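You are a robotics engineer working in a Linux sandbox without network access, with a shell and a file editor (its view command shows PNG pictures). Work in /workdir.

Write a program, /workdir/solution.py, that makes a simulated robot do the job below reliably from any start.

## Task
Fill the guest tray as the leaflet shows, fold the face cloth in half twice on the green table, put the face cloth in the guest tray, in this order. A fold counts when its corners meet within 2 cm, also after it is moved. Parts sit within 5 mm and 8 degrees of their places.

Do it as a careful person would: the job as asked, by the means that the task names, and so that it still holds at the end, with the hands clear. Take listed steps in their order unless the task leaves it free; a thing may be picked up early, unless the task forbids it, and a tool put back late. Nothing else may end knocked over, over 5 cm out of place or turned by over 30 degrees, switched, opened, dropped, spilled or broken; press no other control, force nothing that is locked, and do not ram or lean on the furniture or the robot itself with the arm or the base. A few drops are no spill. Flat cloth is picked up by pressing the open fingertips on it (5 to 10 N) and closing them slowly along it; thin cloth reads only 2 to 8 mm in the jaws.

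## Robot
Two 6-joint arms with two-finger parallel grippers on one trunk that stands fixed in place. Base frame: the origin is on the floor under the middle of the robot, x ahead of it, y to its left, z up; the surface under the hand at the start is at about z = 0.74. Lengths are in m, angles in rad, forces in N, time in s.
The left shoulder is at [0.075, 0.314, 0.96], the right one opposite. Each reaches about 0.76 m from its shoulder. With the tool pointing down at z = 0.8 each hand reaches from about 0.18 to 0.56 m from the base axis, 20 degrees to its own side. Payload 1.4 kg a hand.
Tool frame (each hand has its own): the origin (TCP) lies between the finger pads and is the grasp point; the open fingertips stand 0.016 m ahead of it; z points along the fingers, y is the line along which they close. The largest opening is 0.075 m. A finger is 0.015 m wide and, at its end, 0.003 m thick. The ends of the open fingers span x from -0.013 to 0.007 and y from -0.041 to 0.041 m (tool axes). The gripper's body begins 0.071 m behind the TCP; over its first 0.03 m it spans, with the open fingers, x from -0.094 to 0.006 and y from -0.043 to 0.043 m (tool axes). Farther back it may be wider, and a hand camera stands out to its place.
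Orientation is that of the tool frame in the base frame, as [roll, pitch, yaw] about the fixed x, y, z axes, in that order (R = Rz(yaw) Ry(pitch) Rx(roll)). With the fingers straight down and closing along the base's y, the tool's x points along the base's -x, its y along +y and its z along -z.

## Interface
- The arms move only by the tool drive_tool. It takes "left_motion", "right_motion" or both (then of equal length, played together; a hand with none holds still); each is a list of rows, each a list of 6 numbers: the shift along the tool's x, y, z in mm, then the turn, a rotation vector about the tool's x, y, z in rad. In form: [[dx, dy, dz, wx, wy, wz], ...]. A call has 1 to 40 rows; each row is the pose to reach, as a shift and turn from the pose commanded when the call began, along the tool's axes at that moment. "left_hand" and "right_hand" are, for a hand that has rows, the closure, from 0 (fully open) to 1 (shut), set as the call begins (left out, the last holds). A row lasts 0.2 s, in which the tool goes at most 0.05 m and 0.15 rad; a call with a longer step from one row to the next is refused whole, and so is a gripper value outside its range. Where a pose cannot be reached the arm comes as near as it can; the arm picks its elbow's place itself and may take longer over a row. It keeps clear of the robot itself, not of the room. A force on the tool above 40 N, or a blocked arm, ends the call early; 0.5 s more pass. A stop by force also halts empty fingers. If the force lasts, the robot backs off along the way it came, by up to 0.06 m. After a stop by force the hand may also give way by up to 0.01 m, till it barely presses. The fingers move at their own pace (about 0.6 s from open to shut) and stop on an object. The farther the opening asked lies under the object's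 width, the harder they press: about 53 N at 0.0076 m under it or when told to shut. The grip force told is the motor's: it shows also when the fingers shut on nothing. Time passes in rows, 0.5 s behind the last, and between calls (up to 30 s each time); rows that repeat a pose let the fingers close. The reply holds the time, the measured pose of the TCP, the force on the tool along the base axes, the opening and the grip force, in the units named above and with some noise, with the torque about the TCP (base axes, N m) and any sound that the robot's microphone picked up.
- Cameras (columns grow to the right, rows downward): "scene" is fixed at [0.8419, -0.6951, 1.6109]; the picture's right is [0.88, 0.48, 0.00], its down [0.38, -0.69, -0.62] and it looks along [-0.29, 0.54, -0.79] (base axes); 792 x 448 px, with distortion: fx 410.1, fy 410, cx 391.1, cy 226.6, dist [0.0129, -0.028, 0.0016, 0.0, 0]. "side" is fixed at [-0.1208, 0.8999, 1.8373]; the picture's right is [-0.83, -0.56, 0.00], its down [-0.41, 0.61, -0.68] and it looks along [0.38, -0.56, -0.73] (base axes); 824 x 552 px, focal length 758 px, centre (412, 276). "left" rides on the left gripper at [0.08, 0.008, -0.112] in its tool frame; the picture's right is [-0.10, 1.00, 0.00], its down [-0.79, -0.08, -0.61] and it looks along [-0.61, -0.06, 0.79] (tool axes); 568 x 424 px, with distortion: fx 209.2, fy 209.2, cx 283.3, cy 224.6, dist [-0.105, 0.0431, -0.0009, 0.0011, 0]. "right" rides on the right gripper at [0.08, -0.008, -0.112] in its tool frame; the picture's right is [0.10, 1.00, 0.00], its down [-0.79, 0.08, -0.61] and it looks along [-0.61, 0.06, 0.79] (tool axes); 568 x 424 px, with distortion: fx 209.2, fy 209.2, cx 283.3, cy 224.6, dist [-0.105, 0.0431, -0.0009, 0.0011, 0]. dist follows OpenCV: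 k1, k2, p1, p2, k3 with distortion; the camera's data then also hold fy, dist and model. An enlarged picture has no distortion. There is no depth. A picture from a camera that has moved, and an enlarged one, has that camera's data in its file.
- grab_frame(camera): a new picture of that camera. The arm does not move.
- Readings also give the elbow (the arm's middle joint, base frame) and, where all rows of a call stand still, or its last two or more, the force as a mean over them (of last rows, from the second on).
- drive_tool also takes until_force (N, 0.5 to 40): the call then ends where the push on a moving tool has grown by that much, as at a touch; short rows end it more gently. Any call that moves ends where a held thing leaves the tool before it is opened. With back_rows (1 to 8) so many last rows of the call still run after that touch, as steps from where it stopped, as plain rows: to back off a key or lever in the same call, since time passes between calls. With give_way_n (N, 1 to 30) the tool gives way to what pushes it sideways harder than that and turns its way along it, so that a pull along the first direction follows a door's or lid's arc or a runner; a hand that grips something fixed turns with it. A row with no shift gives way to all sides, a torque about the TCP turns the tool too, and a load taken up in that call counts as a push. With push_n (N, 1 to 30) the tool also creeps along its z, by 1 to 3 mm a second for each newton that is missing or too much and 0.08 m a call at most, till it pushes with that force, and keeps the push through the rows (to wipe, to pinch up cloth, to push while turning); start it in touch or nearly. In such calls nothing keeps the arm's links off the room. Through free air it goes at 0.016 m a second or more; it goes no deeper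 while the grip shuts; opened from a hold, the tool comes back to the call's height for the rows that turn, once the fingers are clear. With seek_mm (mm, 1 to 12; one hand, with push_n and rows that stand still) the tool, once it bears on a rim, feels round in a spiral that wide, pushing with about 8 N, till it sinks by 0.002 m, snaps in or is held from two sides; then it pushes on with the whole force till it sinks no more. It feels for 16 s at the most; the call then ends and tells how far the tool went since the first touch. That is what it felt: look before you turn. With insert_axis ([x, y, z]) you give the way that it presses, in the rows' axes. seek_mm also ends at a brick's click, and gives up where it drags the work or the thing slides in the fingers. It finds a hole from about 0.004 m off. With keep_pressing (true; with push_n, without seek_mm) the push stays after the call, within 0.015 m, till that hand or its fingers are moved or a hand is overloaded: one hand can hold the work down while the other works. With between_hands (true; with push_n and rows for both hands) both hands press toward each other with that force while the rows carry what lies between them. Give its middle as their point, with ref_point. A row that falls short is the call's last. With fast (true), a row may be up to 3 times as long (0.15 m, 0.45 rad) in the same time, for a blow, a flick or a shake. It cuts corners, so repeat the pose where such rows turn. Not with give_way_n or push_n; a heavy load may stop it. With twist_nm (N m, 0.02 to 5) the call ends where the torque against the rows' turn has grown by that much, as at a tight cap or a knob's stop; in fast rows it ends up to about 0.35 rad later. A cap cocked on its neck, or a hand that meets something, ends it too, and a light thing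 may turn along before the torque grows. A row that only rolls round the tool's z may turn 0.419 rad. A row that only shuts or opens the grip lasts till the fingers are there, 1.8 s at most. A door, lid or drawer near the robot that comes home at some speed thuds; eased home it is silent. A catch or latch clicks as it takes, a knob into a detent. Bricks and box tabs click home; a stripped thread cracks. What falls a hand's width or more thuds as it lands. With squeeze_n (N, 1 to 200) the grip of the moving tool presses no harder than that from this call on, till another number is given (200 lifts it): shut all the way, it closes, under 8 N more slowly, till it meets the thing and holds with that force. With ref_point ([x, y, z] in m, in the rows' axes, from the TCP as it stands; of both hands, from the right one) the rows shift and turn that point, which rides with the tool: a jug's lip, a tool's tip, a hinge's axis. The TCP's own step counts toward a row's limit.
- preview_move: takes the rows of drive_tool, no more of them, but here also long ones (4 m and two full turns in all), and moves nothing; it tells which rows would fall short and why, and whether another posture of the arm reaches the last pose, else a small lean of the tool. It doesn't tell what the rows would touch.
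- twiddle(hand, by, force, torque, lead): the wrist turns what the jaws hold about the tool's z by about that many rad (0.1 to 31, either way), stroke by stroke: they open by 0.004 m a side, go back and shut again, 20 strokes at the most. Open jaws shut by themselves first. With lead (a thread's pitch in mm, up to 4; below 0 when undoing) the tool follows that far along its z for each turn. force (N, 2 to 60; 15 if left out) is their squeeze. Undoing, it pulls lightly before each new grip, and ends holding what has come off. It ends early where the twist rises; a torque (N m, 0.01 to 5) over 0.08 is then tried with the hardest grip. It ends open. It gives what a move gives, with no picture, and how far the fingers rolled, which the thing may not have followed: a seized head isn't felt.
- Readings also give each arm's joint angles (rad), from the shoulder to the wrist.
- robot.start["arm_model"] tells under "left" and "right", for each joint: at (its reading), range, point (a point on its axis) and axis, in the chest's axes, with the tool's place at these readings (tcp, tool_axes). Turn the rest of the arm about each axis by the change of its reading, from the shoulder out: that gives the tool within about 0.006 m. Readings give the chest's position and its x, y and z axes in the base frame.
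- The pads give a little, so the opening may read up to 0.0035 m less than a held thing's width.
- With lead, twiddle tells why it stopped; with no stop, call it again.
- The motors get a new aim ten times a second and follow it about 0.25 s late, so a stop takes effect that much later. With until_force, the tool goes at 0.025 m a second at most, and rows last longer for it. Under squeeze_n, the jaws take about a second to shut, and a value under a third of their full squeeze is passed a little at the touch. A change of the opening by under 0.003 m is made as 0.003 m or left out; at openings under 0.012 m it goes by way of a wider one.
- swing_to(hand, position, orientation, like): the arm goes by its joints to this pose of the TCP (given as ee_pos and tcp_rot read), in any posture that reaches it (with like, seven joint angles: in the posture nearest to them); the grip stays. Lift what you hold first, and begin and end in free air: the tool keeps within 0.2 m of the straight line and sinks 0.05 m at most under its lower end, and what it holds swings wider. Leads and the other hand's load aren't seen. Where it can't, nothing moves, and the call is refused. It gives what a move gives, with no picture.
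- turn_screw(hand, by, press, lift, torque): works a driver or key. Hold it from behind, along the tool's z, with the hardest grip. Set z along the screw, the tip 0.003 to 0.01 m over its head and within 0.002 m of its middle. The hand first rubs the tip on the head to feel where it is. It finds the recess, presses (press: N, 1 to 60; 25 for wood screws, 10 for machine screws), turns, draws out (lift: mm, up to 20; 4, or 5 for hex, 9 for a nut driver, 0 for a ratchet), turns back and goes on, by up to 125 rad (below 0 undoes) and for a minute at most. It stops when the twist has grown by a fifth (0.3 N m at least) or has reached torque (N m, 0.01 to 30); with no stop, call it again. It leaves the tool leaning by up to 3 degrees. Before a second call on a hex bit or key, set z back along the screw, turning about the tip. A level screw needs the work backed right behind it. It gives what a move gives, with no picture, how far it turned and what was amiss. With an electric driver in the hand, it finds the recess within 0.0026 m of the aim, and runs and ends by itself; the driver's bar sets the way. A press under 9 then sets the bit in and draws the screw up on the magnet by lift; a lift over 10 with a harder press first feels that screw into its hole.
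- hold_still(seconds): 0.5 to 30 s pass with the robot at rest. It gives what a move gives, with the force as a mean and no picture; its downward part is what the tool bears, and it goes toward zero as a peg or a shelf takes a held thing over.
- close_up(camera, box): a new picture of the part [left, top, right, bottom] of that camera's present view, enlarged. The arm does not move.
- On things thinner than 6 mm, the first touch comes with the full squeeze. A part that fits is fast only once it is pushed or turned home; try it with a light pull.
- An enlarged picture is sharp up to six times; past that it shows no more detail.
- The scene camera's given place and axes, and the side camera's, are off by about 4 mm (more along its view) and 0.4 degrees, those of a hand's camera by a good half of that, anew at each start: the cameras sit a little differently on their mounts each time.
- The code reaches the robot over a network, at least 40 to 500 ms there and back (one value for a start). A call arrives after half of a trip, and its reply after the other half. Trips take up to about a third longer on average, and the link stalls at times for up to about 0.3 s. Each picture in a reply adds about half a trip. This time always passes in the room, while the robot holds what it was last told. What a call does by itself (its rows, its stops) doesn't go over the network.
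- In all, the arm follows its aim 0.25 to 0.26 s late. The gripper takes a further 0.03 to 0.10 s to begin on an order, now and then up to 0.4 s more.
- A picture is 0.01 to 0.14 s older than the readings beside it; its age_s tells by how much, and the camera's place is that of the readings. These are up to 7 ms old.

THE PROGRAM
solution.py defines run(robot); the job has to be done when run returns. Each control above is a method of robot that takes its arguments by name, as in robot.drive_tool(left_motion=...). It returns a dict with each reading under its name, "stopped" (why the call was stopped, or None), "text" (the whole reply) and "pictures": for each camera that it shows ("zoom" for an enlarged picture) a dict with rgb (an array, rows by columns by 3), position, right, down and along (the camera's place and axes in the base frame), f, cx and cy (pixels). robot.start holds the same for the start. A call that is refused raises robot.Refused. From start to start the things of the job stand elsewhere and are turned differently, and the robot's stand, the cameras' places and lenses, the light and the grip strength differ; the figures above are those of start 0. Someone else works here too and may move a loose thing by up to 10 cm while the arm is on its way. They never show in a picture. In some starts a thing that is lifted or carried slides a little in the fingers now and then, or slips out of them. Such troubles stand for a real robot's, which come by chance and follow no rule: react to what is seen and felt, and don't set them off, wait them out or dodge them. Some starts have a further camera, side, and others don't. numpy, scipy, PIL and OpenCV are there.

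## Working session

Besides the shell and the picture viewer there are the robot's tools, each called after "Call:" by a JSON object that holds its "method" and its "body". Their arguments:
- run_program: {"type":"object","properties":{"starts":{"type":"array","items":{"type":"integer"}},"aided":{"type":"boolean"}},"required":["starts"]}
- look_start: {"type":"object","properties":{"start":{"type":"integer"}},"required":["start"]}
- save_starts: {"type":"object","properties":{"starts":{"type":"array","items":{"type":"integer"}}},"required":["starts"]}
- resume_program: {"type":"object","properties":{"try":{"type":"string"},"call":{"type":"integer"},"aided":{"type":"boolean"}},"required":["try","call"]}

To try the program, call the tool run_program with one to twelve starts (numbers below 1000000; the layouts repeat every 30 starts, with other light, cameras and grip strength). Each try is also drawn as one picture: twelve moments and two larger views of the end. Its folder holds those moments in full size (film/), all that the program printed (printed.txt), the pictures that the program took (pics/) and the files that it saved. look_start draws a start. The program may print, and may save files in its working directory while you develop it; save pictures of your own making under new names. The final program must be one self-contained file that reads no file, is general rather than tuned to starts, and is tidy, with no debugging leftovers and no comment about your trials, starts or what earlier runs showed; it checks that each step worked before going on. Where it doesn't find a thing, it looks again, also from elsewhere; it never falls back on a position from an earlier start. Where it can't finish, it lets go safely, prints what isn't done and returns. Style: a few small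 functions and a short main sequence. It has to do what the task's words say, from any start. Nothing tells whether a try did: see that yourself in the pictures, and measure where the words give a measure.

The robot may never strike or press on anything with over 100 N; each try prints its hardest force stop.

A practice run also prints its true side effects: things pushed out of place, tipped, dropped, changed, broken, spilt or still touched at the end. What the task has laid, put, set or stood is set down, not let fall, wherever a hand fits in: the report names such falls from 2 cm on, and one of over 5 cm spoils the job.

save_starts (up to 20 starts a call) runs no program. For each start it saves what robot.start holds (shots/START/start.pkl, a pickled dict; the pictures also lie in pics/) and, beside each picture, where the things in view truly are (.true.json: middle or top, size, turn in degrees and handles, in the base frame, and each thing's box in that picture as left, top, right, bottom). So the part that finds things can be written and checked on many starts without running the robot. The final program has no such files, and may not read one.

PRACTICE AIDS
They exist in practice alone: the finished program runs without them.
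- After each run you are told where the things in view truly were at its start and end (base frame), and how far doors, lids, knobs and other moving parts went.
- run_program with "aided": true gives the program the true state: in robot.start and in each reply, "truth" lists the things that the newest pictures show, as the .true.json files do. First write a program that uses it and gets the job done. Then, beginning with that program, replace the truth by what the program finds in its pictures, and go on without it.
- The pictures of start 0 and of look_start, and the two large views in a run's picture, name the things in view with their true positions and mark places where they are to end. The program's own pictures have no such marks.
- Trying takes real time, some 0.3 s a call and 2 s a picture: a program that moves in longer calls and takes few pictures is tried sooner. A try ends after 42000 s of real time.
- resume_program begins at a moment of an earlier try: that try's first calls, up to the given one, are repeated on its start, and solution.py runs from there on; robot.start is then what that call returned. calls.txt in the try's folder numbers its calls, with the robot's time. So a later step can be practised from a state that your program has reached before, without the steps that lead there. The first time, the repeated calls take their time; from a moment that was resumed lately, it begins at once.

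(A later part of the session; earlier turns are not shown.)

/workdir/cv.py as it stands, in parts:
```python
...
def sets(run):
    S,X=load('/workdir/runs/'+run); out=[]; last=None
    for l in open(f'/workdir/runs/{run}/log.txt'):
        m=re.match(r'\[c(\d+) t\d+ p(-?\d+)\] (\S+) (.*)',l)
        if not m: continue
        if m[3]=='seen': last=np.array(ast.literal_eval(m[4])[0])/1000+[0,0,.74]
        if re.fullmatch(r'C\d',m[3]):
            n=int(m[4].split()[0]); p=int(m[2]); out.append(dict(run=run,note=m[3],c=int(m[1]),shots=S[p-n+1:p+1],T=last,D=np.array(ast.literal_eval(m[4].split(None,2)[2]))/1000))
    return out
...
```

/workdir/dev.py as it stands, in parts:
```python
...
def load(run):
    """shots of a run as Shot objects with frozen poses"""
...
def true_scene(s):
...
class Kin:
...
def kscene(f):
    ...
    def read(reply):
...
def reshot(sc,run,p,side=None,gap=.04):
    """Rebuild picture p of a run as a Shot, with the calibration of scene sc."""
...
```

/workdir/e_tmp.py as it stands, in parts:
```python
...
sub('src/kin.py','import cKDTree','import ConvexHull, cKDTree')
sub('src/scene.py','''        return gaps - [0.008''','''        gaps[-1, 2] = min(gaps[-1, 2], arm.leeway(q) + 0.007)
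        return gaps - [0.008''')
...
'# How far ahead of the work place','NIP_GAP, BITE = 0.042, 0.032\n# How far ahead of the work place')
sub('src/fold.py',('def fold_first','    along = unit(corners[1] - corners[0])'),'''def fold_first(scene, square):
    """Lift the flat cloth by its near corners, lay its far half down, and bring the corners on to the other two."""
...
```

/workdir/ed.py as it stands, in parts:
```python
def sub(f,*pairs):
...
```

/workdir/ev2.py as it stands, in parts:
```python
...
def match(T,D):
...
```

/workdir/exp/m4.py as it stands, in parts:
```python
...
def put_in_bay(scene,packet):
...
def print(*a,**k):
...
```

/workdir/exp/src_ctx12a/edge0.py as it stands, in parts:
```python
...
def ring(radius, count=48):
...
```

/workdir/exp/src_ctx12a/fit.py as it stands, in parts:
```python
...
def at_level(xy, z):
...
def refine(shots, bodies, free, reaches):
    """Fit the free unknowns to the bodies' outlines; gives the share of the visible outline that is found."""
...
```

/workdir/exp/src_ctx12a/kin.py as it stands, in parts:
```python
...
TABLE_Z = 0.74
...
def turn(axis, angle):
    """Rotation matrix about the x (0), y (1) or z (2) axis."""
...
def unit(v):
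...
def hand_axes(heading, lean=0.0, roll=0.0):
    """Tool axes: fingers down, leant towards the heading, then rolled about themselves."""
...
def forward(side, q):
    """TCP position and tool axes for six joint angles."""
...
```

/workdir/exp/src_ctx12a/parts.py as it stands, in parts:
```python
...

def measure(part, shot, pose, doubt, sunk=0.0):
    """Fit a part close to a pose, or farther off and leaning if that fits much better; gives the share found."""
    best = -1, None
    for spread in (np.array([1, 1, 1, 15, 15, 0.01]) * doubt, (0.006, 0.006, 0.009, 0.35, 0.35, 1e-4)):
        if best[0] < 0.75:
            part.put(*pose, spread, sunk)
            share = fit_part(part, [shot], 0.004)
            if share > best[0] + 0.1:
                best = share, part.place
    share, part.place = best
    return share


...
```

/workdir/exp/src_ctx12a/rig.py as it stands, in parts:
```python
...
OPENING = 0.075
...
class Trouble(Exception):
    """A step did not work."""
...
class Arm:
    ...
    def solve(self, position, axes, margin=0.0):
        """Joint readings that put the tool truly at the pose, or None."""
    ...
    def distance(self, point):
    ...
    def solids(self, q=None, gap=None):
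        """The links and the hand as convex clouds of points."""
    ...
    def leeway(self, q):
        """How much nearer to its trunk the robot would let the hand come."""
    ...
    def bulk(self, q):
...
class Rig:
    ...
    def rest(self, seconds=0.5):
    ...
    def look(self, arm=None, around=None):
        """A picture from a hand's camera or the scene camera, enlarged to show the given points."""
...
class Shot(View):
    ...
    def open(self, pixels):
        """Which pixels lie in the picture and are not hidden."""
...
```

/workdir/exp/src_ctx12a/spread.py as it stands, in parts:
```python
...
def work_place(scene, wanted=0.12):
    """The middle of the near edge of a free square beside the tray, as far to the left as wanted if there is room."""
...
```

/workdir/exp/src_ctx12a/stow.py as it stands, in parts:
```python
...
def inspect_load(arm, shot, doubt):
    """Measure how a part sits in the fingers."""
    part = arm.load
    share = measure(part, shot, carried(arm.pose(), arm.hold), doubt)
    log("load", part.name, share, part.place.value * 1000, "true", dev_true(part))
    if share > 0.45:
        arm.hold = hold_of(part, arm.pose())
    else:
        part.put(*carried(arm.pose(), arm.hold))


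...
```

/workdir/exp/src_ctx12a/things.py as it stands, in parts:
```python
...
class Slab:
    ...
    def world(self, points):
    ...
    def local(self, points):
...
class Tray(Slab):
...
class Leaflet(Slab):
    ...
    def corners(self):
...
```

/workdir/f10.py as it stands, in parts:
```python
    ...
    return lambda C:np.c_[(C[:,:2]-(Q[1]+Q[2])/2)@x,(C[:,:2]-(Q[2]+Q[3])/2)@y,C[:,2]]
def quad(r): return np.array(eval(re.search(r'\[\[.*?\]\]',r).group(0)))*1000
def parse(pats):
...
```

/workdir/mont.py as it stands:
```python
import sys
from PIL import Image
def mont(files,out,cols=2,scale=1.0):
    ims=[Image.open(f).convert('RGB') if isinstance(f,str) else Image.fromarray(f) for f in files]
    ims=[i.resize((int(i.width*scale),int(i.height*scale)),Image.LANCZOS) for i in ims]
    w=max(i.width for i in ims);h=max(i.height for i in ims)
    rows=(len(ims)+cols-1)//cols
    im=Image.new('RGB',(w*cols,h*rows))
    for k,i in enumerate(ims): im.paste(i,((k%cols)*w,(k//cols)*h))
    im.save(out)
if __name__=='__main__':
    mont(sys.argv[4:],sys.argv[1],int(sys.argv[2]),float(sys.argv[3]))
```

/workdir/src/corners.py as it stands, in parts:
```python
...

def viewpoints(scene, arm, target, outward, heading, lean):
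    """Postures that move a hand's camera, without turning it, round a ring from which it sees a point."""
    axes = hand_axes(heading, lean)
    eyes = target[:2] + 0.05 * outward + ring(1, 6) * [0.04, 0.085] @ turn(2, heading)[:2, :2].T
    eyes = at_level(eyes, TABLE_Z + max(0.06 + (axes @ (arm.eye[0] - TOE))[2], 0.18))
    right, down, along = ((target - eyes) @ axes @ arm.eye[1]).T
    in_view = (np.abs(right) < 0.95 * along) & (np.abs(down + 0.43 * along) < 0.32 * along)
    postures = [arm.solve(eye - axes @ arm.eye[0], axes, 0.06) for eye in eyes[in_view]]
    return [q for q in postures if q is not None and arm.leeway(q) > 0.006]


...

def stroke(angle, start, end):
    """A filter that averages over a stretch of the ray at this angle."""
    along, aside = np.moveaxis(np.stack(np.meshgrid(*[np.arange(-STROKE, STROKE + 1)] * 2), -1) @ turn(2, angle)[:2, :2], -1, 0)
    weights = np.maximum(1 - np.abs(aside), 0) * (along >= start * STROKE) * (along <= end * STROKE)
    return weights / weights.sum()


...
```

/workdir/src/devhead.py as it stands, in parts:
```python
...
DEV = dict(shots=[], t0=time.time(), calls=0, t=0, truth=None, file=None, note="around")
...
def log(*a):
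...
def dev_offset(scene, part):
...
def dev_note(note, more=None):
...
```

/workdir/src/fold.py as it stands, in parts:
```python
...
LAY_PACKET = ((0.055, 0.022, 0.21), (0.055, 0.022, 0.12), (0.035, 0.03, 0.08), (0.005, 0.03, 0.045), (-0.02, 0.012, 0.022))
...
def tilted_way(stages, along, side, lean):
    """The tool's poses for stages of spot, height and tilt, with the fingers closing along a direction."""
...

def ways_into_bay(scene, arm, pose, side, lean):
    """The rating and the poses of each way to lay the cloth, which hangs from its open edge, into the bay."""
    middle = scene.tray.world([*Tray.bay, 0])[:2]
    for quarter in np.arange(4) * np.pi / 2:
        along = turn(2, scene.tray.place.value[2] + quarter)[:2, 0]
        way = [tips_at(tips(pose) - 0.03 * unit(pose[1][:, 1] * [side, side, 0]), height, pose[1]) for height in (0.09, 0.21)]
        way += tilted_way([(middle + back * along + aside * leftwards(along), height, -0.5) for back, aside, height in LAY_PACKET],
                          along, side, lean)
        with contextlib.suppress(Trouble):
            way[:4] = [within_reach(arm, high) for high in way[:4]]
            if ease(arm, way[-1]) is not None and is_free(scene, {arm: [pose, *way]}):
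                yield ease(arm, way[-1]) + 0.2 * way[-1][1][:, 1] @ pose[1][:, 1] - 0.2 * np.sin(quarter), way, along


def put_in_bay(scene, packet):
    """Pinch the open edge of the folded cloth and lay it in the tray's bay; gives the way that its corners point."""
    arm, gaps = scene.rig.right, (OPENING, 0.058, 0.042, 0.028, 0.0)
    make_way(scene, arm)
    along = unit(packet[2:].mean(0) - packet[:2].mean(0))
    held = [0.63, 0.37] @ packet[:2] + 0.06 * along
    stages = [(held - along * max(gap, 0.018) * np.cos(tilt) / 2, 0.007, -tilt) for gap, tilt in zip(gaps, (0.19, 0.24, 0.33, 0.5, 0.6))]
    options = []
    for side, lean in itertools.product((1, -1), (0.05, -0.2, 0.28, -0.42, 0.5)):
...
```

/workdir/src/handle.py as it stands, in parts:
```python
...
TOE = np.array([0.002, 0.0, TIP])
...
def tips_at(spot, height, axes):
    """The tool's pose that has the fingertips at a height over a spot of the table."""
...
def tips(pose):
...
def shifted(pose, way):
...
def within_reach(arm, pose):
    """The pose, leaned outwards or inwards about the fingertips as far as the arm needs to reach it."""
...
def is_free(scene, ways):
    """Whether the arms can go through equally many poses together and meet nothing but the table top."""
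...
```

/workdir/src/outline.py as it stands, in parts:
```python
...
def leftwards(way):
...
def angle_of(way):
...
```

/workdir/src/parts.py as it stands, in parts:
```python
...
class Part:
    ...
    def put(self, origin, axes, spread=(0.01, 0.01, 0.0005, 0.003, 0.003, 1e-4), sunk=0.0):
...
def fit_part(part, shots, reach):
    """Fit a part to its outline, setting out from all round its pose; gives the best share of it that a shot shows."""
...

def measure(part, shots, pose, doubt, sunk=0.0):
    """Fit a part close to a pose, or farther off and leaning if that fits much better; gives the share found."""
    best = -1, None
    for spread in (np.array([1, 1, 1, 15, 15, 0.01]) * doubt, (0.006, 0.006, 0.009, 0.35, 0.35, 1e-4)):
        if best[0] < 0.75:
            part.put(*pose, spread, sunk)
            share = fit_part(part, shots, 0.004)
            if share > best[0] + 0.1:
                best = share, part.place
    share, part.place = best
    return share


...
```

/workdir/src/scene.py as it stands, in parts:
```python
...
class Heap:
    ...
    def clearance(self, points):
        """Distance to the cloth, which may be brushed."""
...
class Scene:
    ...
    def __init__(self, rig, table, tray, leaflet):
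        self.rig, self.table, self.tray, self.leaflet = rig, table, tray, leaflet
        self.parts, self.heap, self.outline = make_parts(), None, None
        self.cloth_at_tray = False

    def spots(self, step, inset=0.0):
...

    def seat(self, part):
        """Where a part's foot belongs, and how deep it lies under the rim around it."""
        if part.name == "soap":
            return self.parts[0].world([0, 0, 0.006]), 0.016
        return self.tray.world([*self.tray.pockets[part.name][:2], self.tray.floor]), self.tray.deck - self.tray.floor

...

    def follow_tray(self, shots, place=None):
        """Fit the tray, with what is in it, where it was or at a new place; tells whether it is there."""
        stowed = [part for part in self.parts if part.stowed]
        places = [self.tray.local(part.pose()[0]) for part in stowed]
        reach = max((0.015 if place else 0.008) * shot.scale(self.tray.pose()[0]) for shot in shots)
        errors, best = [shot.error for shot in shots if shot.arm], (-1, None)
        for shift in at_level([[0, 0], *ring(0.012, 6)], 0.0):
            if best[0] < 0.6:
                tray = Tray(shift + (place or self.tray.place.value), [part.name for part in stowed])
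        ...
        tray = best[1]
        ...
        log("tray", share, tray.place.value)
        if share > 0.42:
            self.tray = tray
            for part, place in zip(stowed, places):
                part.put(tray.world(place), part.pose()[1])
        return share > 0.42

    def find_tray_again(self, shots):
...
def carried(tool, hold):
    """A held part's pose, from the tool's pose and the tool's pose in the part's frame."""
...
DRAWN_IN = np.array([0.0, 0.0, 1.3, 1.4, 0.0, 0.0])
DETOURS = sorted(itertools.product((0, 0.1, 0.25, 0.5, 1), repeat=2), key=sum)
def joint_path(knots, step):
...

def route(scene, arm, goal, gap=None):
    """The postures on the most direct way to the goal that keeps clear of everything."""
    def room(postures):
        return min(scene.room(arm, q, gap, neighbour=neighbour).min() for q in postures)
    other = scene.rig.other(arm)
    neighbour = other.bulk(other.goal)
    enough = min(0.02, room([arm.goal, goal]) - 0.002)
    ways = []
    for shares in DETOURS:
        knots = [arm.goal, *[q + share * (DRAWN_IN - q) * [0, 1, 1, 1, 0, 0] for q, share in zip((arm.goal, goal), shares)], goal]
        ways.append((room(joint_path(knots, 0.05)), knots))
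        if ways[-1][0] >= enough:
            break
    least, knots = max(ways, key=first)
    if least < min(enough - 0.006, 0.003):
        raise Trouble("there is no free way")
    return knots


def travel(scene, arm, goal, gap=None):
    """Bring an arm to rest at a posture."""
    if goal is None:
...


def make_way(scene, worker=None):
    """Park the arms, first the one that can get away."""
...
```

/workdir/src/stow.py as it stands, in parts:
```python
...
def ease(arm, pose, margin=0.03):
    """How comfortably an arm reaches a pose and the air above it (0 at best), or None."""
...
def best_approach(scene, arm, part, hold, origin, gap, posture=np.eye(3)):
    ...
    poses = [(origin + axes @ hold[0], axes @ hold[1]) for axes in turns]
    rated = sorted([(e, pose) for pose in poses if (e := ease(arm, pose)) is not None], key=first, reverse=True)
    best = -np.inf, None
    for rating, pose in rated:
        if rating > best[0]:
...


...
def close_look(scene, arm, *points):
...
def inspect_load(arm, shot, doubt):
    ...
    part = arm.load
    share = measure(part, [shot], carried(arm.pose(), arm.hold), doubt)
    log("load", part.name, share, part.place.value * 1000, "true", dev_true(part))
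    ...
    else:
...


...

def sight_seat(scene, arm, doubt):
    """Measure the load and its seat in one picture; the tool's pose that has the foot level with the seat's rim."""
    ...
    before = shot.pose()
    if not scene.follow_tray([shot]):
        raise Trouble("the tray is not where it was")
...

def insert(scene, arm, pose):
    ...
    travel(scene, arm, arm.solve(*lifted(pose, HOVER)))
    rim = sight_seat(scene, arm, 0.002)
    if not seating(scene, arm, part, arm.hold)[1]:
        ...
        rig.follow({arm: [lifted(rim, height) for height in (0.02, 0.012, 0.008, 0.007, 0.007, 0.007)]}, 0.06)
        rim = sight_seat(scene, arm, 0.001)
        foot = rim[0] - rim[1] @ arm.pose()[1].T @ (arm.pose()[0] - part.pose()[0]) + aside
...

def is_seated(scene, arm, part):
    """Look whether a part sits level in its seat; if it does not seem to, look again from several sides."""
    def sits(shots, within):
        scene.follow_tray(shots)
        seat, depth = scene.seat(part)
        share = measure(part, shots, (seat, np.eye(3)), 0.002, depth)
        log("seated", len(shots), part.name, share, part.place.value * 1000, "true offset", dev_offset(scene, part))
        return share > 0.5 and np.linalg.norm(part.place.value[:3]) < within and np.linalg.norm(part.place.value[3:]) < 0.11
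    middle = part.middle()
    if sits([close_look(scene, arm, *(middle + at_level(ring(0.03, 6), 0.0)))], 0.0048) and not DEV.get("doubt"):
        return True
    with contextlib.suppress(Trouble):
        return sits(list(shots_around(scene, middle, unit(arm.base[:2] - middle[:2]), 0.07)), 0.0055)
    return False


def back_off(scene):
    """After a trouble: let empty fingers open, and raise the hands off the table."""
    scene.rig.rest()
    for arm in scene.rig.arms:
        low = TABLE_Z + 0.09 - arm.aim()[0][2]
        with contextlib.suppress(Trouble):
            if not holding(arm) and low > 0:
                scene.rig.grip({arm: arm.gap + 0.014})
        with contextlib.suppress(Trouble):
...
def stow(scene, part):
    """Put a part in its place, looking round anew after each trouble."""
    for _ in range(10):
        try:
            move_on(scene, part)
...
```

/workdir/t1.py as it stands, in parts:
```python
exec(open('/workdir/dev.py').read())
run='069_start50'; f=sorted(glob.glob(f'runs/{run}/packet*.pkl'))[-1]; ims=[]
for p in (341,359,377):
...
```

View /workdir/v/s.png

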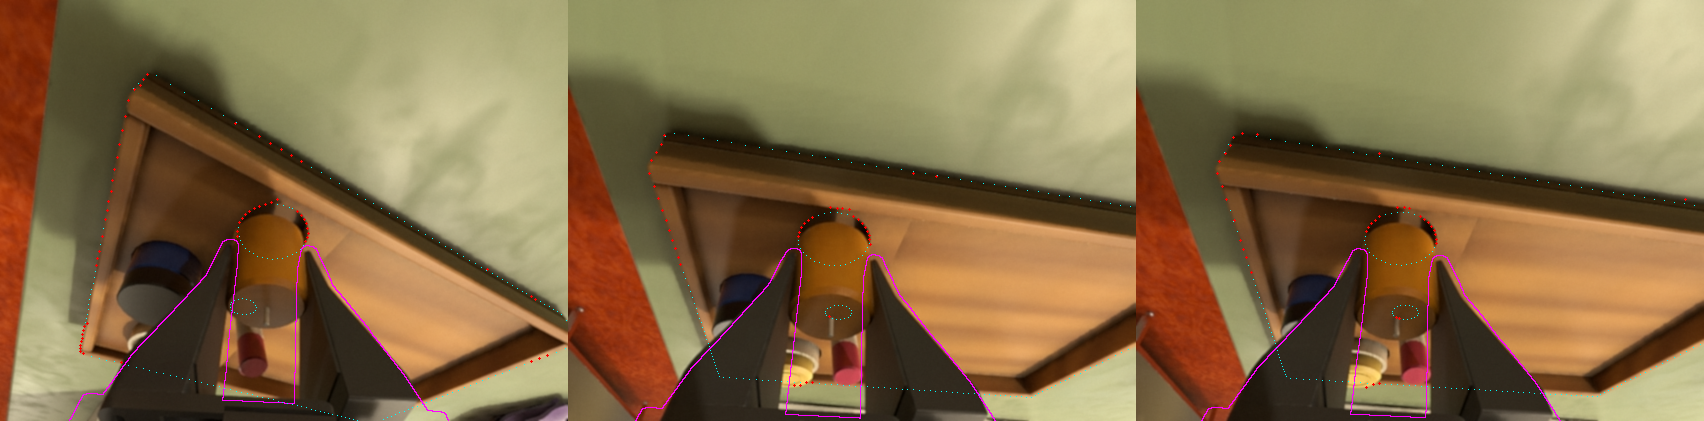

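```bash
cd /workdir && grep -h "ACCEPT\|TAKEN" runs/06[68]_*/log.txt | grep -o "tilt, [0-9]*" | sort | uniq -c; python3 - <<'E'
from ed import sub
sub('src/scene.py',
'''        self.cloth_at_tray = False
''','''        self.cloth_at_tray, self.favoured = False, np.zeros(2)
''',
'def follow_tray(self, shots, place=None):','def follow_tray(self, shots, place=None, enough=0.42):',
'        if share > 0.42:\n','        if share > enough:\n','        return share > 0.42\n','        return share > enough\n',
('def route(','def travel('),
'''def route(scene, arm, goal, gap=None):
    """The postures on the most direct way to the goal that keeps clear of everything."""
    def room(postures):
        return np.min([scene.room(arm, q, gap, neighbour=neighbour) for q in postures], (0, 2))
    other = scene.rig.other(arm)
    neighbour = other.bulk(other.goal)
    wanted = np.minimum(0.02, room([arm.goal, goal]) - 0.002)
    ways = []
    for shares in DETOURS:
        knots = [arm.goal, *[q + share * (DRAWN_IN - q) * [0, 1, 1, 1, 0, 0] for q, share in zip((arm.goal, goal), shares)], goal]
        free = room(joint_path(knots, 0.05))
        if np.all(free >= wanted):
            return knots
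        ways.append(((min(free.min(), wanted.min()), np.min(free - wanted)), knots))
    (least, _), knots = max(ways, key=first)
    if least < min(wanted.min() - 0.006, 0.003):
        raise Trouble("there is no free way")
    return knots


''')
sub('src/stow.py',
'def sight_seat(scene, arm, doubt):','def sight_seat(scene, arm, doubt, enough):',
'if not scene.follow_tray([shot]):','if not scene.follow_tray([shot], enough=enough):',
'sight_seat(scene, arm, 0.002)','sight_seat(scene, arm, 0.002, 0.4)','sight_seat(scene, arm, 0.001)','sight_seat(scene, arm, 0.001, 0.16)',
'''    rated = sorted([(e, pose) for pose in poses if (e := ease(arm, pose)) is not None], key=first, reverse=True)
    best = -np.inf, None
    for rating, pose in rated:''','''    rated = [(e + scene.favoured @ pose[1][:2, 1], pose) for pose in poses if (e := ease(arm, pose)) is not None]
    best = -np.inf, None
    for rating, pose in sorted(rated, key=first, reverse=True):''',
'''    """Put a part in its place, looking round anew after each trouble."""
    for _ in range(10):
''','''    """Put a part in its place, looking round anew after each trouble, and at length favouring other headings."""
    for attempt in range(12):
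        scene.favoured = 0.6 * (attempt > 3) * turn(2, 2.4 * attempt)[:2, 0]
''')
sub('src/corners.py',
('def viewpoints','def stroke'),
'''def viewpoints(arm, target, outward, heading, lean, height):
    """Postures that move a hand's camera, without turning it, round a ring from which it sees a point."""
    axes = hand_axes(heading, lean)
    eyes = target[:2] + 0.05 * outward + ring(1, 6) * [0.04, 0.085] @ turn(2, heading)[:2, :2].T
    eyes = at_level(eyes, TABLE_Z + max(height + (axes @ (arm.eye[0] - TOE))[2], 0.18))
    right, down, along = ((target - eyes) @ axes @ arm.eye[1]).T
    in_view = (np.abs(right) < 0.95 * along) & (np.abs(down + 0.43 * along) < 0.32 * along)
    postures = [arm.solve(eye - axes @ arm.eye[0], axes, 0.06) for eye in eyes[in_view]]
    return [q for q in postures if q is not None and arm.leeway(q) > 0.006]


def shots_around(scene, target, outward, radius=0.04):
    """Close shots of a point from above and from outside, with the fingers well away from the parts."""
    options = []
    for arm, aside, lean, height in itertools.product(scene.rig.arms, np.arange(-8, 8) * np.pi / 8, np.arange(-6, 9) * 0.1, (0.06, 0.1)):
        postures = viewpoints(arm, target, outward, angle_of(-outward) + aside, lean, height)
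        options.append((len(postures) - 0.3 * abs(aside) - lean ** 2 - arm.distance(target) - 25 * height, arm, postures))
    for _, arm, postures in sorted(options, key=first, reverse=True):
        rooms = [scene.room(arm, q, OPENING) for q in postures]
        postures = [q for q, room in zip(postures, rooms) if room.min() > 0.004]
        if len(postures) > 3 and all(np.all(room[3:-1] > 0.018) for room in rooms):
            make_way(scene, arm)
            for q in postures:
                travel(scene, arm, q, OPENING)
                scene.rig.rest()
                yield scene.rig.look(arm, target + at_level(ring(radius, 8), 0.0))
                dev_note(DEV["note"], (target[:2] + 0.012 * outward, -outward))
            return
    raise Trouble("there is no room for a close look")


''')
E
cat > t2.py <<'E'
exec(open('/workdir/dev.py').read())
import sys
for run in sys.argv[1:]:
  f=sorted(glob.glob(f'runs/{run}/packet*.pkl'))[-1]; tray=None
  for l in open(f'runs/{run}/log.txt'):
    if '] tray 0' in l: tray=eval(l[l.rindex('['):])
    m=re.match(r'\[c(\d+) t\d+ p(\d+)\] seated ([4-6]) (\w+) ([\d.]+) (\[.*?\]) true offset \[(\[.*?\]), foot, (-?\d+), tilt, (\d+)',l)
    if not m or m[4]=='dish' or (float(m[5])>.86 and int(m[9])<2 and np.linalg.norm(eval(m[6])[3:])<60): continue
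    sc=kscene(f[5:]); sc.tray=Tray(tray)
    for p in sc.parts: p.put(sc.seat(p)[0],np.eye(3))
    part=[p for p in sc.parts if p.name==m[4]][0]; part.stowed=False
    shots=[reshot(sc,run,int(m[2])-i,None,.075) for i in range(int(m[3]))]
    ok=sc.follow_tray(shots); seat,depth=sc.seat(part); out=[]
    for spread in (np.array([1,1,1,15,15,.01])*.002,(.006,.006,.009,.35,.35,1e-4)):
        part.put(seat,np.eye(3),spread,depth); fit_part(part,shots,.004); sh=refine(shots,[part],[part.place]+[s.error for s in shots],(6,3,2)); out+=['%.2f'%sh,(part.place.value[:5]*1000).round().astype(int).tolist()]
    print(run[9:],m[1],m[3],m[4],shots[0].arm.side,ok,'tilt',m[9],*out,flush=True)
E
(python3 t2.py 069_start41 069_start50 069_start36 > /tmp/a.txt 2>&1 & python3 t2.py 069_start3 069_start13 069_start52 069_start9 069_start44 > /tmp/b.txt 2>&1; wait); cat /tmp/a.txt /tmp/b.txt
```

```text
    286 tilt, 0
      4 tilt, 15
      1 tilt, 18
      4 tilt, 21
41 221 6 candle right False tilt 37 0.41 [0, 0, -5, 29, -23] 0.54 [0, 1, -1, -7, 18]
41 919 5 candle right False tilt 37 0.30 [0, 1, -3, -16, 4] 0.27 [0, 2, -1, 8, 28]
50 201 6 pot right False tilt 0 0.66 [-1, 0, 2, -22, 65] 0.64 [-1, 1, 1, 36, 68]
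50 247 6 candle right False tilt 0 0.85 [-1, 0, -1, -1, -10] 0.86 [-1, 1, -1, 0, -6]
50 646 6 pot right False tilt 0 0.59 [-1, 0, 2, -9, 86] 0.66 [-1, 0, 2, 18, 87]
50 666 6 candle right False tilt 0 0.86 [-1, 0, -1, 0, -6] 0.86 [-1, 0, -1, 0, -6]
50 683 5 balm right False tilt 18 0.33 [2, 0, 1, 95, 52] 0.84 [1, 3, 2, 306, 55]
50 742 6 pot right False tilt 0 0.56 [-1, 0, 2, -25, 65] 0.64 [-1, 0, 1, -11, 95]
50 1058 6 pot right False tilt 0 0.61 [0, 0, 2, -26, 56] 0.66 [-1, 0, 2, -16, 71]
50 1078 6 candle right False tilt 23 0.22 [0, 0, 0, -2, -46] 0.43 [-3, 2, 0, -124, -306]
50 1092 4 balm right False tilt 18 0.25 [-1, 2, 0, -56, 12] 0.26 [-1, 2, 1, -56, 13]
50 1153 6 pot right False tilt 0 0.61 [0, 0, 1, -40, -8] 0.66 [-1, 0, 2, -40, 65]
36 236 6 pot right False tilt 0 0.74 [2, 0, 2, -2, 10] 0.75 [2, 0, 2, 0, 9]
36 283 6 candle right True tilt 0 0.85 [1, 1, -1, 3, 2] 0.85 [1, 1, -1, 3, 2]
36 573 6 soap right True tilt 0 0.85 [-2, 2, 2, 1, 0] 0.85 [-2, 2, 2, 2, 0]
36 587 4 pot right False tilt 0 0.64 [1, 1, 1, -5, 13] 0.66 [1, 1, 2, -9, 13]
36 601 4 candle right True tilt 0 0.88 [0, 1, -1, 0, 2] 0.88 [0, 1, -1, 0, 2]
36 618 5 balm right False tilt 18 0.34 [-1, -1, -1, 14, 4] 0.36 [0, 2, -2, -79, 49]
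3 212 6 pot right False tilt 0 0.60 [1, -1, 0, 1, 36] 0.65 [1, -1, 0, 6, 6]
3 549 4 pot right False tilt 0 0.54 [0, 0, 1, 0, 48] 0.59 [1, 0, 0, -28, -40]
3 589 6 balm right True tilt 14 0.31 [0, 0, -1, 19, -11] 0.44 [-1, -3, -4, 137, -90]
3 643 4 pot right False tilt 0 0.53 [0, 0, 1, 38, 9] 0.59 [-1, 1, 2, 78, 78]
3 1390 4 pot right False tilt 0 0.60 [0, -1, 1, -6, 11] 0.62 [0, -1, 0, -9, -25]
13 793 5 pot right True tilt 0 0.49 [1, 0, 1, 2, 1] 0.51 [-1, 1, 1, -26, 99]
13 952 5 pot right True tilt 0 0.45 [1, 0, 1, -9, 14] 0.49 [0, 1, 1, -37, 94]
13 1208 5 pot right True tilt 0 0.50 [1, 0, 1, 0, 4] 0.69 [1, 1, 1, -4, -2]
52 273 4 pot right True tilt 0 0.69 [-1, -1, 1, 37, 28] 0.72 [-1, -1, 1, 4, 12]
52 1249 4 pot right True tilt 0 0.61 [0, 1, 2, -9, 43] 0.58 [5, 1, -4, -77, -69]
52 1549 4 pot right True tilt 0 0.54 [0, 1, 2, -29, 84] 0.56 [5, 1, -4, -86, -70]
9 243 6 pot right True tilt 0 0.78 [0, 0, 0, 4, 4] 0.78 [0, 0, 0, 4, 5]
9 319 6 candle right False tilt 0 0.62 [0, 0, -1, 3, -3] 0.64 [0, 0, 0, 2, -4]
9 603 6 soap right True tilt 0 0.62 [1, 1, 3, 7, -91] 0.81 [3, 3, 1, -1, -1]
9 623 6 pot right True tilt 0 0.66 [0, 0, 0, -5, 4] 0.66 [1, 0, 0, -11, -2]
9 643 6 candle right True tilt 0 0.76 [1, 1, 0, 2, -3] 0.76 [1, 1, 0, 2, -3]
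9 663 6 balm right True tilt 0 0.88 [1, -1, 1, 1, -1] 0.88 [1, -1, 1, 1, -1]
44 737 5 pot right False tilt 0 0.66 [0, 0, 2, -7, -1] 0.74 [0, 0, 3, 1, 10]
```

```bash
cd /workdir && for f in runs/06[68]_*/log.txt; do grep -q "\(ACCEPT\|TAKEN\).*tilt, [12][0-9]" $f && (echo $f; grep "ACCEPT\|TAKEN\|seated.*tilt, [12][0-9]" $f | sed -E 's/^(\[c[0-9]+) [^ ]+ (p[0-9]+)\] ([A-Za-z]+)/\1 \2 \3 |/' | awk -F'|' '{n=split($2,a,"tilt, "); s=""; for(i=2;i<=n;i++) s=s" "a[i]+0; print $1,s}' | tr '\n' ';'; echo); done
```

```text
runs/068_start35/log.txt
[c680 p175 ACCEPT   0 0 0 0 0;[c701 p178 TAKEN   0 0 0;[c1009 p259 ACCEPT   0 0 0 0 15;[c1030 p262 TAKEN   0 0 15;[c1040 p267 seated   15;[c1042 p268 seated   15;[c1044 p269 seated   15;[c1383 p356 ACCEPT   0 0 0 0 0;[c1404 p359 TAKEN   0 0 0;[c1628 p424 ACCEPT   0 0 0 0 21;[c1651 p427 TAKEN   0 0 21;[c1659 p431 seated   21;[c1661 p432 seated   21;[c1663 p433 seated   21;[c1905 p499 ACCEPT   0 0 0 0 21;[c1928 p502 TAKEN   0 0 21;[c1938 p507 seated   21;[c1940 p508 seated   21;[c1942 p509 seated   21;
runs/068_start58/log.txt
[c599 p158 ACCEPT   0 0 0 0 15;[c620 p161 TAKEN   0 0 15;[c628 p165 seated   15;[c630 p166 seated   15;[c632 p167 seated   15;[c1142 p283 ACCEPT   0 0 0 0 0;[c1163 p286 TAKEN   0 0 0;[c2361 p562 ACCEPT   0 0 0 0 18;
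```

```bash
cd /workdir && cat > t3.py <<'E'
import pickle,sys,glob
for d in sorted(glob.glob('runs/'+sys.argv[1])):
    D=pickle.load(open(d+'/shots.pkl','rb')); last={}; prev=None
    for s in D['shots']:
        for t in s['truth'] or []:
            if 'tilt' in t and t['name'].split()[-1] in('tube','candle','pot'):
                if t['tilt']>5 and last.get(t['name'],0)<=5: print(d,t['name'],t['tilt'],'between',prev,'and',s['call'],s['note'])
                last[t['name']]=t['tilt']
        prev=(s['call'],s['note'])
E
python3 t3.py '068_start[35][58]'; python3 t3.py '069_*'
```

```text
runs/068_start35 lip balm tube 15 between (980, 'held') and 985 LAID
runs/068_start35 lip balm tube 21 between (1599, 'held') and 1604 LAID
runs/068_start35 lip balm tube 21 between (1881, 'held') and 1887 LAID
runs/068_start58 lip balm tube 15 between (573, 'held') and 578 LAID
runs/068_start58 lip balm tube 18 between (2334, 'held') and 2340 LAID
runs/069_start3 lip balm tube 14 between (485, 'held') and 491 LAID
runs/069_start3 lip balm tube 18 between (1329, 'held') and 1335 LAID
runs/069_start36 lip balm tube 18 between (523, 'held') and 529 LAID
runs/069_start41 votive candle 7 between (212, 'around') and 215 around
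runs/069_start50 lip balm tube 18 between (582, 'held') and 588 LAID
runs/069_start50 lip balm tube 17 between (994, 'held') and 1000 LAID
runs/069_start50 votive candle 29 between (1035, 'C3') and 1038 C3
```

```bash
cd /workdir && cat > dry4.py <<'E'
exec(open('/workdir/dev.py').read())
src=open('exp/src_ctx12a/scene.py').read(); new_route=route
if sys.argv[1]=='old': exec(src[src.index('def route('):src.index('def travel(')])
def confirm_outline(*a): pass
for f in sorted(glob.glob('runs/'+sys.argv[2]+'/packet*.pkl')):
    sc=kscene(f[5:]); c=int(re.search(r'packet(\d+)',f)[1]); L=open(os.path.dirname(f)+'/log.txt').readlines()
    Q=[l for l in L if '] folded' in l and int(l[2:l.index(' ')])<=c][-1]; packet=np.array(eval(re.search(r'\[\[.*?\]\]',Q)[0]))
    sc.find_tray_again=lambda s:True; sc.overview=lambda:0; sc.rig.look=lambda *a:0
    play=sc.rig.play; out=[]; a=sc.rig.right
    def spy(paths,gaps=None,squeeze=None):
        if a in paths:
            g=(gaps or {}).get(a,a.gap); d=[(min(p.clearance(s).min() for p in sc.parts),i) for q in joint_path([a.goal,*paths[a]],.02) for i,s in enumerate(a.solids(q,g))]; out.append('%d(%d)'%(min(d)[0]*1000,min(d)[1]))
        play(paths,gaps,squeeze)
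    sc.rig.play=spy
    way=put_in_bay(sc,packet); make_way(sc); print(f[9:],(sc.tray.local(at_level(way,0.)+sc.tray.pose()[0])[:2]).round(1),out[-7:],flush=True)
E
(python3 dry4.py old '069_start[345]*' > /tmp/a.txt 2>&1 & python3 dry4.py new '069_start[345]*' >/tmp/b.txt 2>&1; wait); cat /tmp/a.txt /tmp/b.txt
```

```text
start3/packet1312.pkl [0.7 0.7] ['207(9)', '13(9)', '4(9)', '-5(8)', '-5(8)', '-5(8)', '27(4)']
start3/packet469.pkl [0.7 0.7] ['206(9)', '12(9)', '3(9)', '-5(8)', '-5(8)', '-4(8)', '27(4)']
start36/packet505.pkl [0.7 0.7] ['173(2)', '11(9)', '3(9)', '-4(8)', '-4(8)', '-4(6)', '26(4)']
start41/packet818.pkl [ 0.7 -0.7] ['32(9)', '45(8)', '44(8)', '47(8)', '53(8)', '58(8)', '90(7)']
start44/packet654.pkl [ 0.7 -0.7] ['194(4)', '44(8)', '43(8)', '46(8)', '54(8)', '59(8)', '91(7)']
start50/packet566.pkl [0.7 0.7] ['205(9)', '12(9)', '3(9)', '-5(8)', '-6(8)', '-5(8)', '27(4)']
start50/packet978.pkl [0.7 0.7] ['172(2)', '13(9)', '4(9)', '-4(8)', '-5(8)', '-5(8)', '27(4)']
start52/packet1475.pkl [ 0.7 -0.7] ['155(9)', '43(8)', '42(8)', '46(8)', '53(8)', '58(8)', '90(7)']
start52/packet905.pkl [ 0.7 -0.7] ['150(9)', '43(8)', '43(8)', '46(8)', '53(8)', '58(8)', '90(7)']
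start3/packet1312.pkl [0.7 0.7] ['207(9)', '13(9)', '4(9)', '-5(8)', '-5(8)', '-5(8)', '27(4)']
start3/packet469.pkl [0.7 0.7] ['206(9)', '12(9)', '3(9)', '-5(8)', '-5(8)', '-4(8)', '27(4)']
start36/packet505.pkl [0.7 0.7] ['173(2)', '11(9)', '3(9)', '-4(8)', '-4(8)', '-4(6)', '26(4)']
start41/packet818.pkl [ 0.7 -0.7] ['32(9)', '45(8)', '44(8)', '47(8)', '53(8)', '58(8)', '90(7)']
start44/packet654.pkl [ 0.7 -0.7] ['194(4)', '44(8)', '43(8)', '46(8)', '54(8)', '59(8)', '91(7)']
start50/packet566.pkl [0.7 0.7] ['205(9)', '12(9)', '3(9)', '-5(8)', '-6(8)', '-5(8)', '27(4)']
start50/packet978.pkl [0.7 0.7] ['172(2)', '13(9)', '4(9)', '-4(8)', '-5(8)', '-5(8)', '27(4)']
start52/packet1475.pkl [ 0.7 -0.7] ['155(9)', '43(8)', '42(8)', '46(8)', '53(8)', '58(8)', '90(7)']
start52/packet905.pkl [ 0.7 -0.7] ['150(9)', '43(8)', '43(8)', '46(8)', '53(8)', '58(8)', '90(7)']
```

```bash
cd /workdir && python3 - <<'E'
from ed import sub
sub('src/scene.py','''    def seat(self, part):
''','''    def gap_to_parts(self, arm, q):
        """How far the open hand is from the nearest part."""
        points = np.concatenate(arm.solids(q, OPENING))
        return min([part.clearance(points).min() for part in self.parts if part.frame], default=np.inf)

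    def seat(self, part):
''')
sub('src/corners.py','''        rooms = [scene.room(arm, q, OPENING) for q in postures]
        postures = [q for q, room in zip(postures, rooms) if room.min() > 0.004]
        if len(postures) > 3 and all(np.all(room[3:-1] > 0.018) for room in rooms):
''','''        spared = all(scene.gap_to_parts(arm, q) > 0.022 for q in postures)
        postures = [q for q in postures if spared and scene.room(arm, q, OPENING).min() > 0.004]
        if len(postures) > 3:
''')
sub('src/fold.py',('def ways_into_bay','def put_in_bay'),
'''def ways_into_bay(scene, arm, pose, side, lean):
    """The rating, the poses and the inward direction of each way to lay the cloth, held by its open edge, into the bay."""
    middle = scene.tray.world([*Tray.bay, 0])[:2]
    for quarter, tilt in itertools.product(np.arange(4) * np.pi / 2, (0.5, 0.35, 0.2, 0.05)):
        along = turn(2, scene.tray.place.value[2] + quarter)[:2, 0]
        way = [tips_at(tips(pose) - 0.03 * unit(pose[1][:, 1] * [side, side, 0]), height, pose[1]) for height in (0.09, 0.21)]
        way += tilted_way([(middle + back * along + aside * leftwards(along), height, -tilt) for back, aside, height in LAY_PACKET],
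                          along, side, lean)
        with contextlib.suppress(Trouble):
            way[:4] = [within_reach(arm, high) for high in way[:4]]
            rating, opened = ease(arm, way[-1]), arm.solve(*shifted(way[-1], -0.03 * along))
            if rating is None or opened is None or scene.gap_to_parts(arm, opened) < 0.015:
                continue
            if is_free(scene, {arm: [pose, *way]}):
                yield rating + 2 * tilt + 0.2 * way[-1][1][:, 1] @ pose[1][:, 1] - 0.2 * np.sin(quarter), way, along


''')
sub('src/parts.py','def measure(part, shots, pose, doubt, sunk=0.0):','def measure(part, shot, pose, doubt, sunk=0.0):','share = fit_part(part, shots, 0.004)','share = fit_part(part, [shot], 0.004)')
sub('src/stow.py','share = measure(part, [shot], carried(','share = measure(part, shot, carried(',
('def is_seated','def back_off'),
'''def is_seated(scene, arm, part):
    """Look whether a part sits level in its seat; if it does not seem to, look again from several sides."""
    def sits():
        return np.linalg.norm(part.place.value[:3]) < 0.005 and np.linalg.norm(part.place.value[3:]) < 0.11
    middle = part.middle()
    shot = close_look(scene, arm, *(middle + at_level(ring(0.03, 6), 0.0)))
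    scene.follow_tray([shot])
    seat, depth = scene.seat(part)
    share = measure(part, shot, (seat, np.eye(3)), 0.002, depth)
    log("seated", 1, part.name, share, part.place.value * 1000, "true offset", dev_offset(scene, part))
    if share > 0.5 and sits() and not DEV.get("doubt"):
        return True
    try:
        shots = list(shots_around(scene, middle, unit(arm.base[:2] - middle[:2]), 0.07))
    except Trouble:
        return False
    part.put(seat, np.eye(3), (0.002, 0.002, 0.002, 0.03, 0.03, 1e-4), depth)
    fit_part(part, shots, 0.004)
    share = refine(shots, [part], [part.place] + [shot.error for shot in shots], (6, 3, 2))
    log("seated", len(shots), part.name, share, part.place.value * 1000, "true offset", dev_offset(scene, part))
    return share > 0.47 and sits()


''')
s=open('dry4.py').read()
s=s.replace("for f in sorted(glob.glob('runs/'+sys.argv[2]+'/packet*.pkl')):","F={os.path.dirname(f):f for a in sys.argv[2].split() for f in sorted(glob.glob('runs/'+a+'/packet*.pkl'))}\nfor f in list(F.values())[int(sys.argv[3])::2]:")
s=s.replace("    way=put_in_bay(sc,packet); make_way(sc);","""    t=time.time(); wb=ways_into_bay; tl=[]
    def lift_off(sc_,arms,lo=lift0): tl.append(round(abs(np.arcsin(a.pose()[1][2,1])),2)); lo(sc_,arms)
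    try: way=put_in_bay(sc,packet)
    except Trouble as e: print(f,e); continue
    make_way(sc); out=out[-7:]; t=time.time()-t; n=[]; sc.rig.look=lambda a,*k:n.append(round((tips(a.pose())[2]-.74)*1000)); c=sc.tray.world([*Tray.bay,.02])+at_level(way*.094,0.); k=len(out)
    try: list(shots_around(sc,c,way))
    except Trouble as e: pass
    make_way(sc); out=[min(int(o.split('(')[0]) for o in x+['999']) for x in (out[:k],out[k:])]+tl+[n,round(t)]
   """).replace("def confirm_outline","lift0=lift_off\ndef confirm_outline")
open('dry4.py','w').write(s)
E
(timeout 560 python3 dry4.py new '06[4-9]_*' 0 > /tmp/a.txt 2>&1 & timeout 560 python3 dry4.py new '06[4-9]_*' 1 >/tmp/b.txt 2>&1; wait); cat /tmp/a.txt /tmp/b.txt
```

```text
Traceback (most recent call last):
  File "/workdir/dry4.py", line 9, in <module>
    Q=[l for l in L if '] folded' in l and int(l[2:l.index(' ')])<=c][-1]; packet=np.array(eval(re.search(r'\[\[.*?\]\]',Q)[0]))
      ~~~~~~~~~~~~~~~~~~~~~~~~~~~~~~~~~~~~~~~~~~~~~~~~~~~~~~~~~~~~~~~^^^^
IndexError: list index out of range
Traceback (most recent call last):
  File "/workdir/dry4.py", line 9, in <module>
    Q=[l for l in L if '] folded' in l and int(l[2:l.index(' ')])<=c][-1]; packet=np.array(eval(re.search(r'\[\[.*?\]\]',Q)[0]))
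      ~~~~~~~~~~~~~~~~~~~~~~~~~~~~~~~~~~~~~~~~~~~~~~~~~~~~~~~~~~~~~~~^^^^
IndexError: list index out of range
```

```bash
cd /workdir && ls runs/*/packet*.pkl | sed 's/.*start//; s/\/.*//' | awk '{print $1%30}' | sort -n | uniq | tr '\n' ' '; echo; cat kin6.py | head -20
```

```text
0 1 2 3 4 5 6 7 8 9 10 11 12 13 14 16 19 20 21 22 28 
exec(open('/workdir/dev.py').read())
import multiprocessing as mp
def scoop(*a): raise KeyError
def make_way(*a): pass
def one(s):
    sc=true_scene(s); sc.heap=None; out=[]
    for p in sc.parts: p.put(sc.seat(p)[0],np.eye(3)); p.stowed=True
    w=work_place(sc,.175); packet=w+np.array([[.02,-.15],[.168,-.15],[.168,.005],[.02,.005]])
    for t in eval(sys.argv[1]):
        TUNE.update(t); globals()['log']=lambda *a:out.append(a[1:])
        try: put_in_bay(sc,packet)
        except KeyError: pass
        except Trouble: out.append('NO '+DEV['why'][:30])
    return s,out
with mp.Pool(2) as p:
    for r in p.map(one,range(30)): print(*r)
```

```bash
cd /workdir && cat >> dev.py <<'E'

def ktrue(s):
    sc=true_scene(s); rig=sc.rig
    for a in rig.arms: a.sent=forward(a.side,a.goal); a.adrift=False
    rig.robot=Kin(dict(arms=[dict(side=a.side,sent=a.sent) for a in rig.arms]))
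    def read(reply):
        for a in rig.arms: a.read(reply); a.q=a.goal.copy()
        return reply
    rig.read=read; return sc
E
cat > dry5.py <<'E'
exec(open('/workdir/dev.py').read())
import multiprocessing as mp
def confirm_outline(*a): pass
lift0=lift_off; tl=[]
def lift_off(sc,arms): tl.append(round(abs(np.arcsin(sc.rig.right.pose()[1][2,1])),2).item()); lift0(sc,arms)
def one(s):
    sc=ktrue(s%30); sc.heap=None; tl.clear()
    if s>=30: sc.tray.place.value+=np.random.default_rng(s).uniform(-1,1,3)*[.03,.03,.25]
    for p in sc.parts: p.put(sc.seat(p)[0],np.eye(3)); p.stowed=True
    w=work_place(sc,.175); packet=w+np.array([[.02,-.15],[.168,-.15],[.168,.005],[.02,.005]])
    sc.find_tray_again=lambda s:True; sc.overview=lambda:0; sc.rig.look=lambda *a:0
    play=sc.rig.play; out=[]
    def spy(paths,gaps=None,squeeze=None):
        for a in paths:
            g=(gaps or {}).get(a,a.gap); out.append(round(1000*min(p.clearance(np.concatenate(a.solids(q,g))).min() for q in joint_path([a.goal,*paths[a]],.03) for p in sc.parts[2:])))
        play(paths,gaps,squeeze)
    sc.rig.play=spy; t=time.time(); T=[]
    def scoop_(*a,sc0=scoop0): T.append(round(time.time()-t)); sc0(*a)
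    globals()['scoop']=scoop_
    try: way=put_in_bay(sc,packet)
    except Trouble as e: return s,e
    make_way(sc); n=[]; sc.rig.look=lambda a,*k:n.append(a.side[0]+str(round((tips(a.pose())[2]-.74)*1000))); c=sc.tray.world([*Tray.bay,.02])+at_level(way*.094,0.); k=len(out)
    try: list(shots_around(sc,c,way))
    except Trouble as e: pass
    make_way(sc); return s,np.sign(sc.tray.local(at_level(way,0.)+sc.tray.pose()[0])[:2]),min(out[:k]),min(out[k:]+[999]),list(tl),len(n),n[:1],T
with mp.Pool(2) as p:
    for r in p.imap(one,eval(sys.argv[1])): print(*r,flush=True)
E
timeout 570 python3 dry5.py 'range(30)' | paste - -
```

```text
multiprocessing.pool.RemoteTraceback: 
"""
Traceback (most recent call last):
  File "/workdir/dry5.py", line 18, in one
    def scoop_(*a,sc0=scoop0): T.append(round(time.time()-t)); sc0(*a)
                      ^^^^^^
NameError: name 'scoop0' is not defined. Did you mean: 'scoop'?
"""

The above exception was the direct cause of the following exception:

Traceback (most recent call last):
  File "/workdir/dry5.py", line 27, in <module>
    for r in p.imap(one,eval(sys.argv[1])): print(*r,flush=True)
             ~~~~~~^^^^^^^^^^^^^^^^^^^^^^^
NameError: name 'scoop0' is not defined
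```

```bash
cd /workdir && sed -i 's/^lift0=lift_off;/lift0=lift_off; scoop0=scoop;/' dry5.py && timeout 570 python3 dry5.py 'range(30)' | paste - -
```

```text
0 [-1.  1.] 64 29 [0.5] 6 ['r100'] [0]	1 [ 1. -1.] 42 62 [0.5] 6 ['r60'] [2]
2 [-1.  1.] 50 29 [0.5] 6 ['r100'] [0]	3 [ 1. -1.] 19 62 [0.5] 6 ['r60'] [1]
4 [ 1. -1.] 42 62 [0.5] 6 ['r60'] [1]	5 [-1.  1.] 46 29 [0.5] 4 ['r100'] [0]
6 [-1.  1.] 33 30 [0.2] 4 ['r100'] [1]	7 [ 1. -1.] 42 62 [0.5] 6 ['r60'] [1]
8 [-1.  1.] 64 27 [0.5] 6 ['r100'] [0]	9 [-1.  1.] 68 20 [0.5] 6 ['r60'] [2]
10 [-1. -1.] 74 58 [0.5] 6 ['r60'] [1]	11 [ 1. -1.] 42 62 [0.5] 6 ['r60'] [1]
12 [ 1. -1.] 42 62 [0.5] 6 ['r60'] [1]	13 [ 1. -1.] 42 62 [0.5] 6 ['r60'] [1]
14 [ 1. -1.] 42 62 [0.5] 6 ['r60'] [2]	15 [-1.  1.] 33 30 [0.2] 4 ['r100'] [0]
16 [-1.  1.] 65 22 [0.5] 6 ['r60'] [1]	17 [ 1. -1.] 42 62 [0.5] 6 ['r60'] [1]
18 [-1.  1.] 77 22 [0.5] 6 ['r60'] [1]	19 [ 1. -1.] 42 62 [0.5] 6 ['r60'] [2]
20 [ 1. -1.] 42 63 [0.5] 6 ['r60'] [0]	21 [ 1. -1.] 42 62 [0.5] 6 ['r60'] [2]
22 [ 1. -1.] 42 62 [0.5] 6 ['r60'] [1]	23 [ 1. -1.] 42 62 [0.5] 6 ['r60'] [1]
24 [-1.  1.] 64 29 [0.5] 6 ['r100'] [1]	25 [-1.  1.] 39 25 [0.35] 6 ['r100'] [1]
26 [-1.  1.] 64 48 [0.5] 6 ['r60'] [1]	27 [-1.  1.] 58 21 [0.5] 6 ['r60'] [2]
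28 [-1.  1.] 74 29 [0.5] 6 ['r100'] [1]	29 [ 1. -1.] 42 62 [0.5] 6 ['r60'] [1]
```

```bash
cd /workdir && timeout 570 python3 dry5.py 'range(30,120)' | awk '/reach|room|way/ || !/\[0.5\] [56]/ || $(NF-5)<17 || $(NF-4)<17' | paste - -
```

```text
45 [-1.  1.] 28 30 [0.05] 4 ['r100'] [1]	50 the cloth is out of reach
55 [-1.  1.] 39 29 [0.35] 4 ['r100'] [1]	66 [-1.  1.] 33 30 [0.2] 4 ['r100'] [0]
75 [-1.  1.] 33 30 [0.2] 4 ['r100'] [0]	80 [-1.  1.] 28 32 [0.05] 4 ['r100'] [0]
96 [-1.  1.] 45 30 [0.05] 4 ['r100'] [0]	105 [-1.  1.] 33 29 [0.2] 4 ['r100'] [0]
115 [-1.  1.] 39 23 [0.35] 4 ['r60'] [1]	
```

```bash
cd /workdir && python3 - <<'E'
import glob,re,numpy as np
# how the tray was moved in earlier runs
for d in sorted(glob.glob('runs/0[2-6]*/log.txt')):
    T=[eval(l[l.rindex('['):]) for l in open(d) if re.search(r'\] tray 0\.[5-9]',l)]
    if len(T)>2:
        e=np.array(T[-1])-T[0]
        if np.hypot(*e[:2])>.012 or abs(e[2])>.08: print(d[5:-8],np.round(e,2).tolist(),end='; ')
E
```

```text
066_start31 [-0.04, 0.06, -0.56]; 068_start35 [-0.01, 0.01, 0.14]; 069_start3 [0.01, 0.01, -0.22]; 069_start36 [0.02, 0.0, -0.2]; 
```

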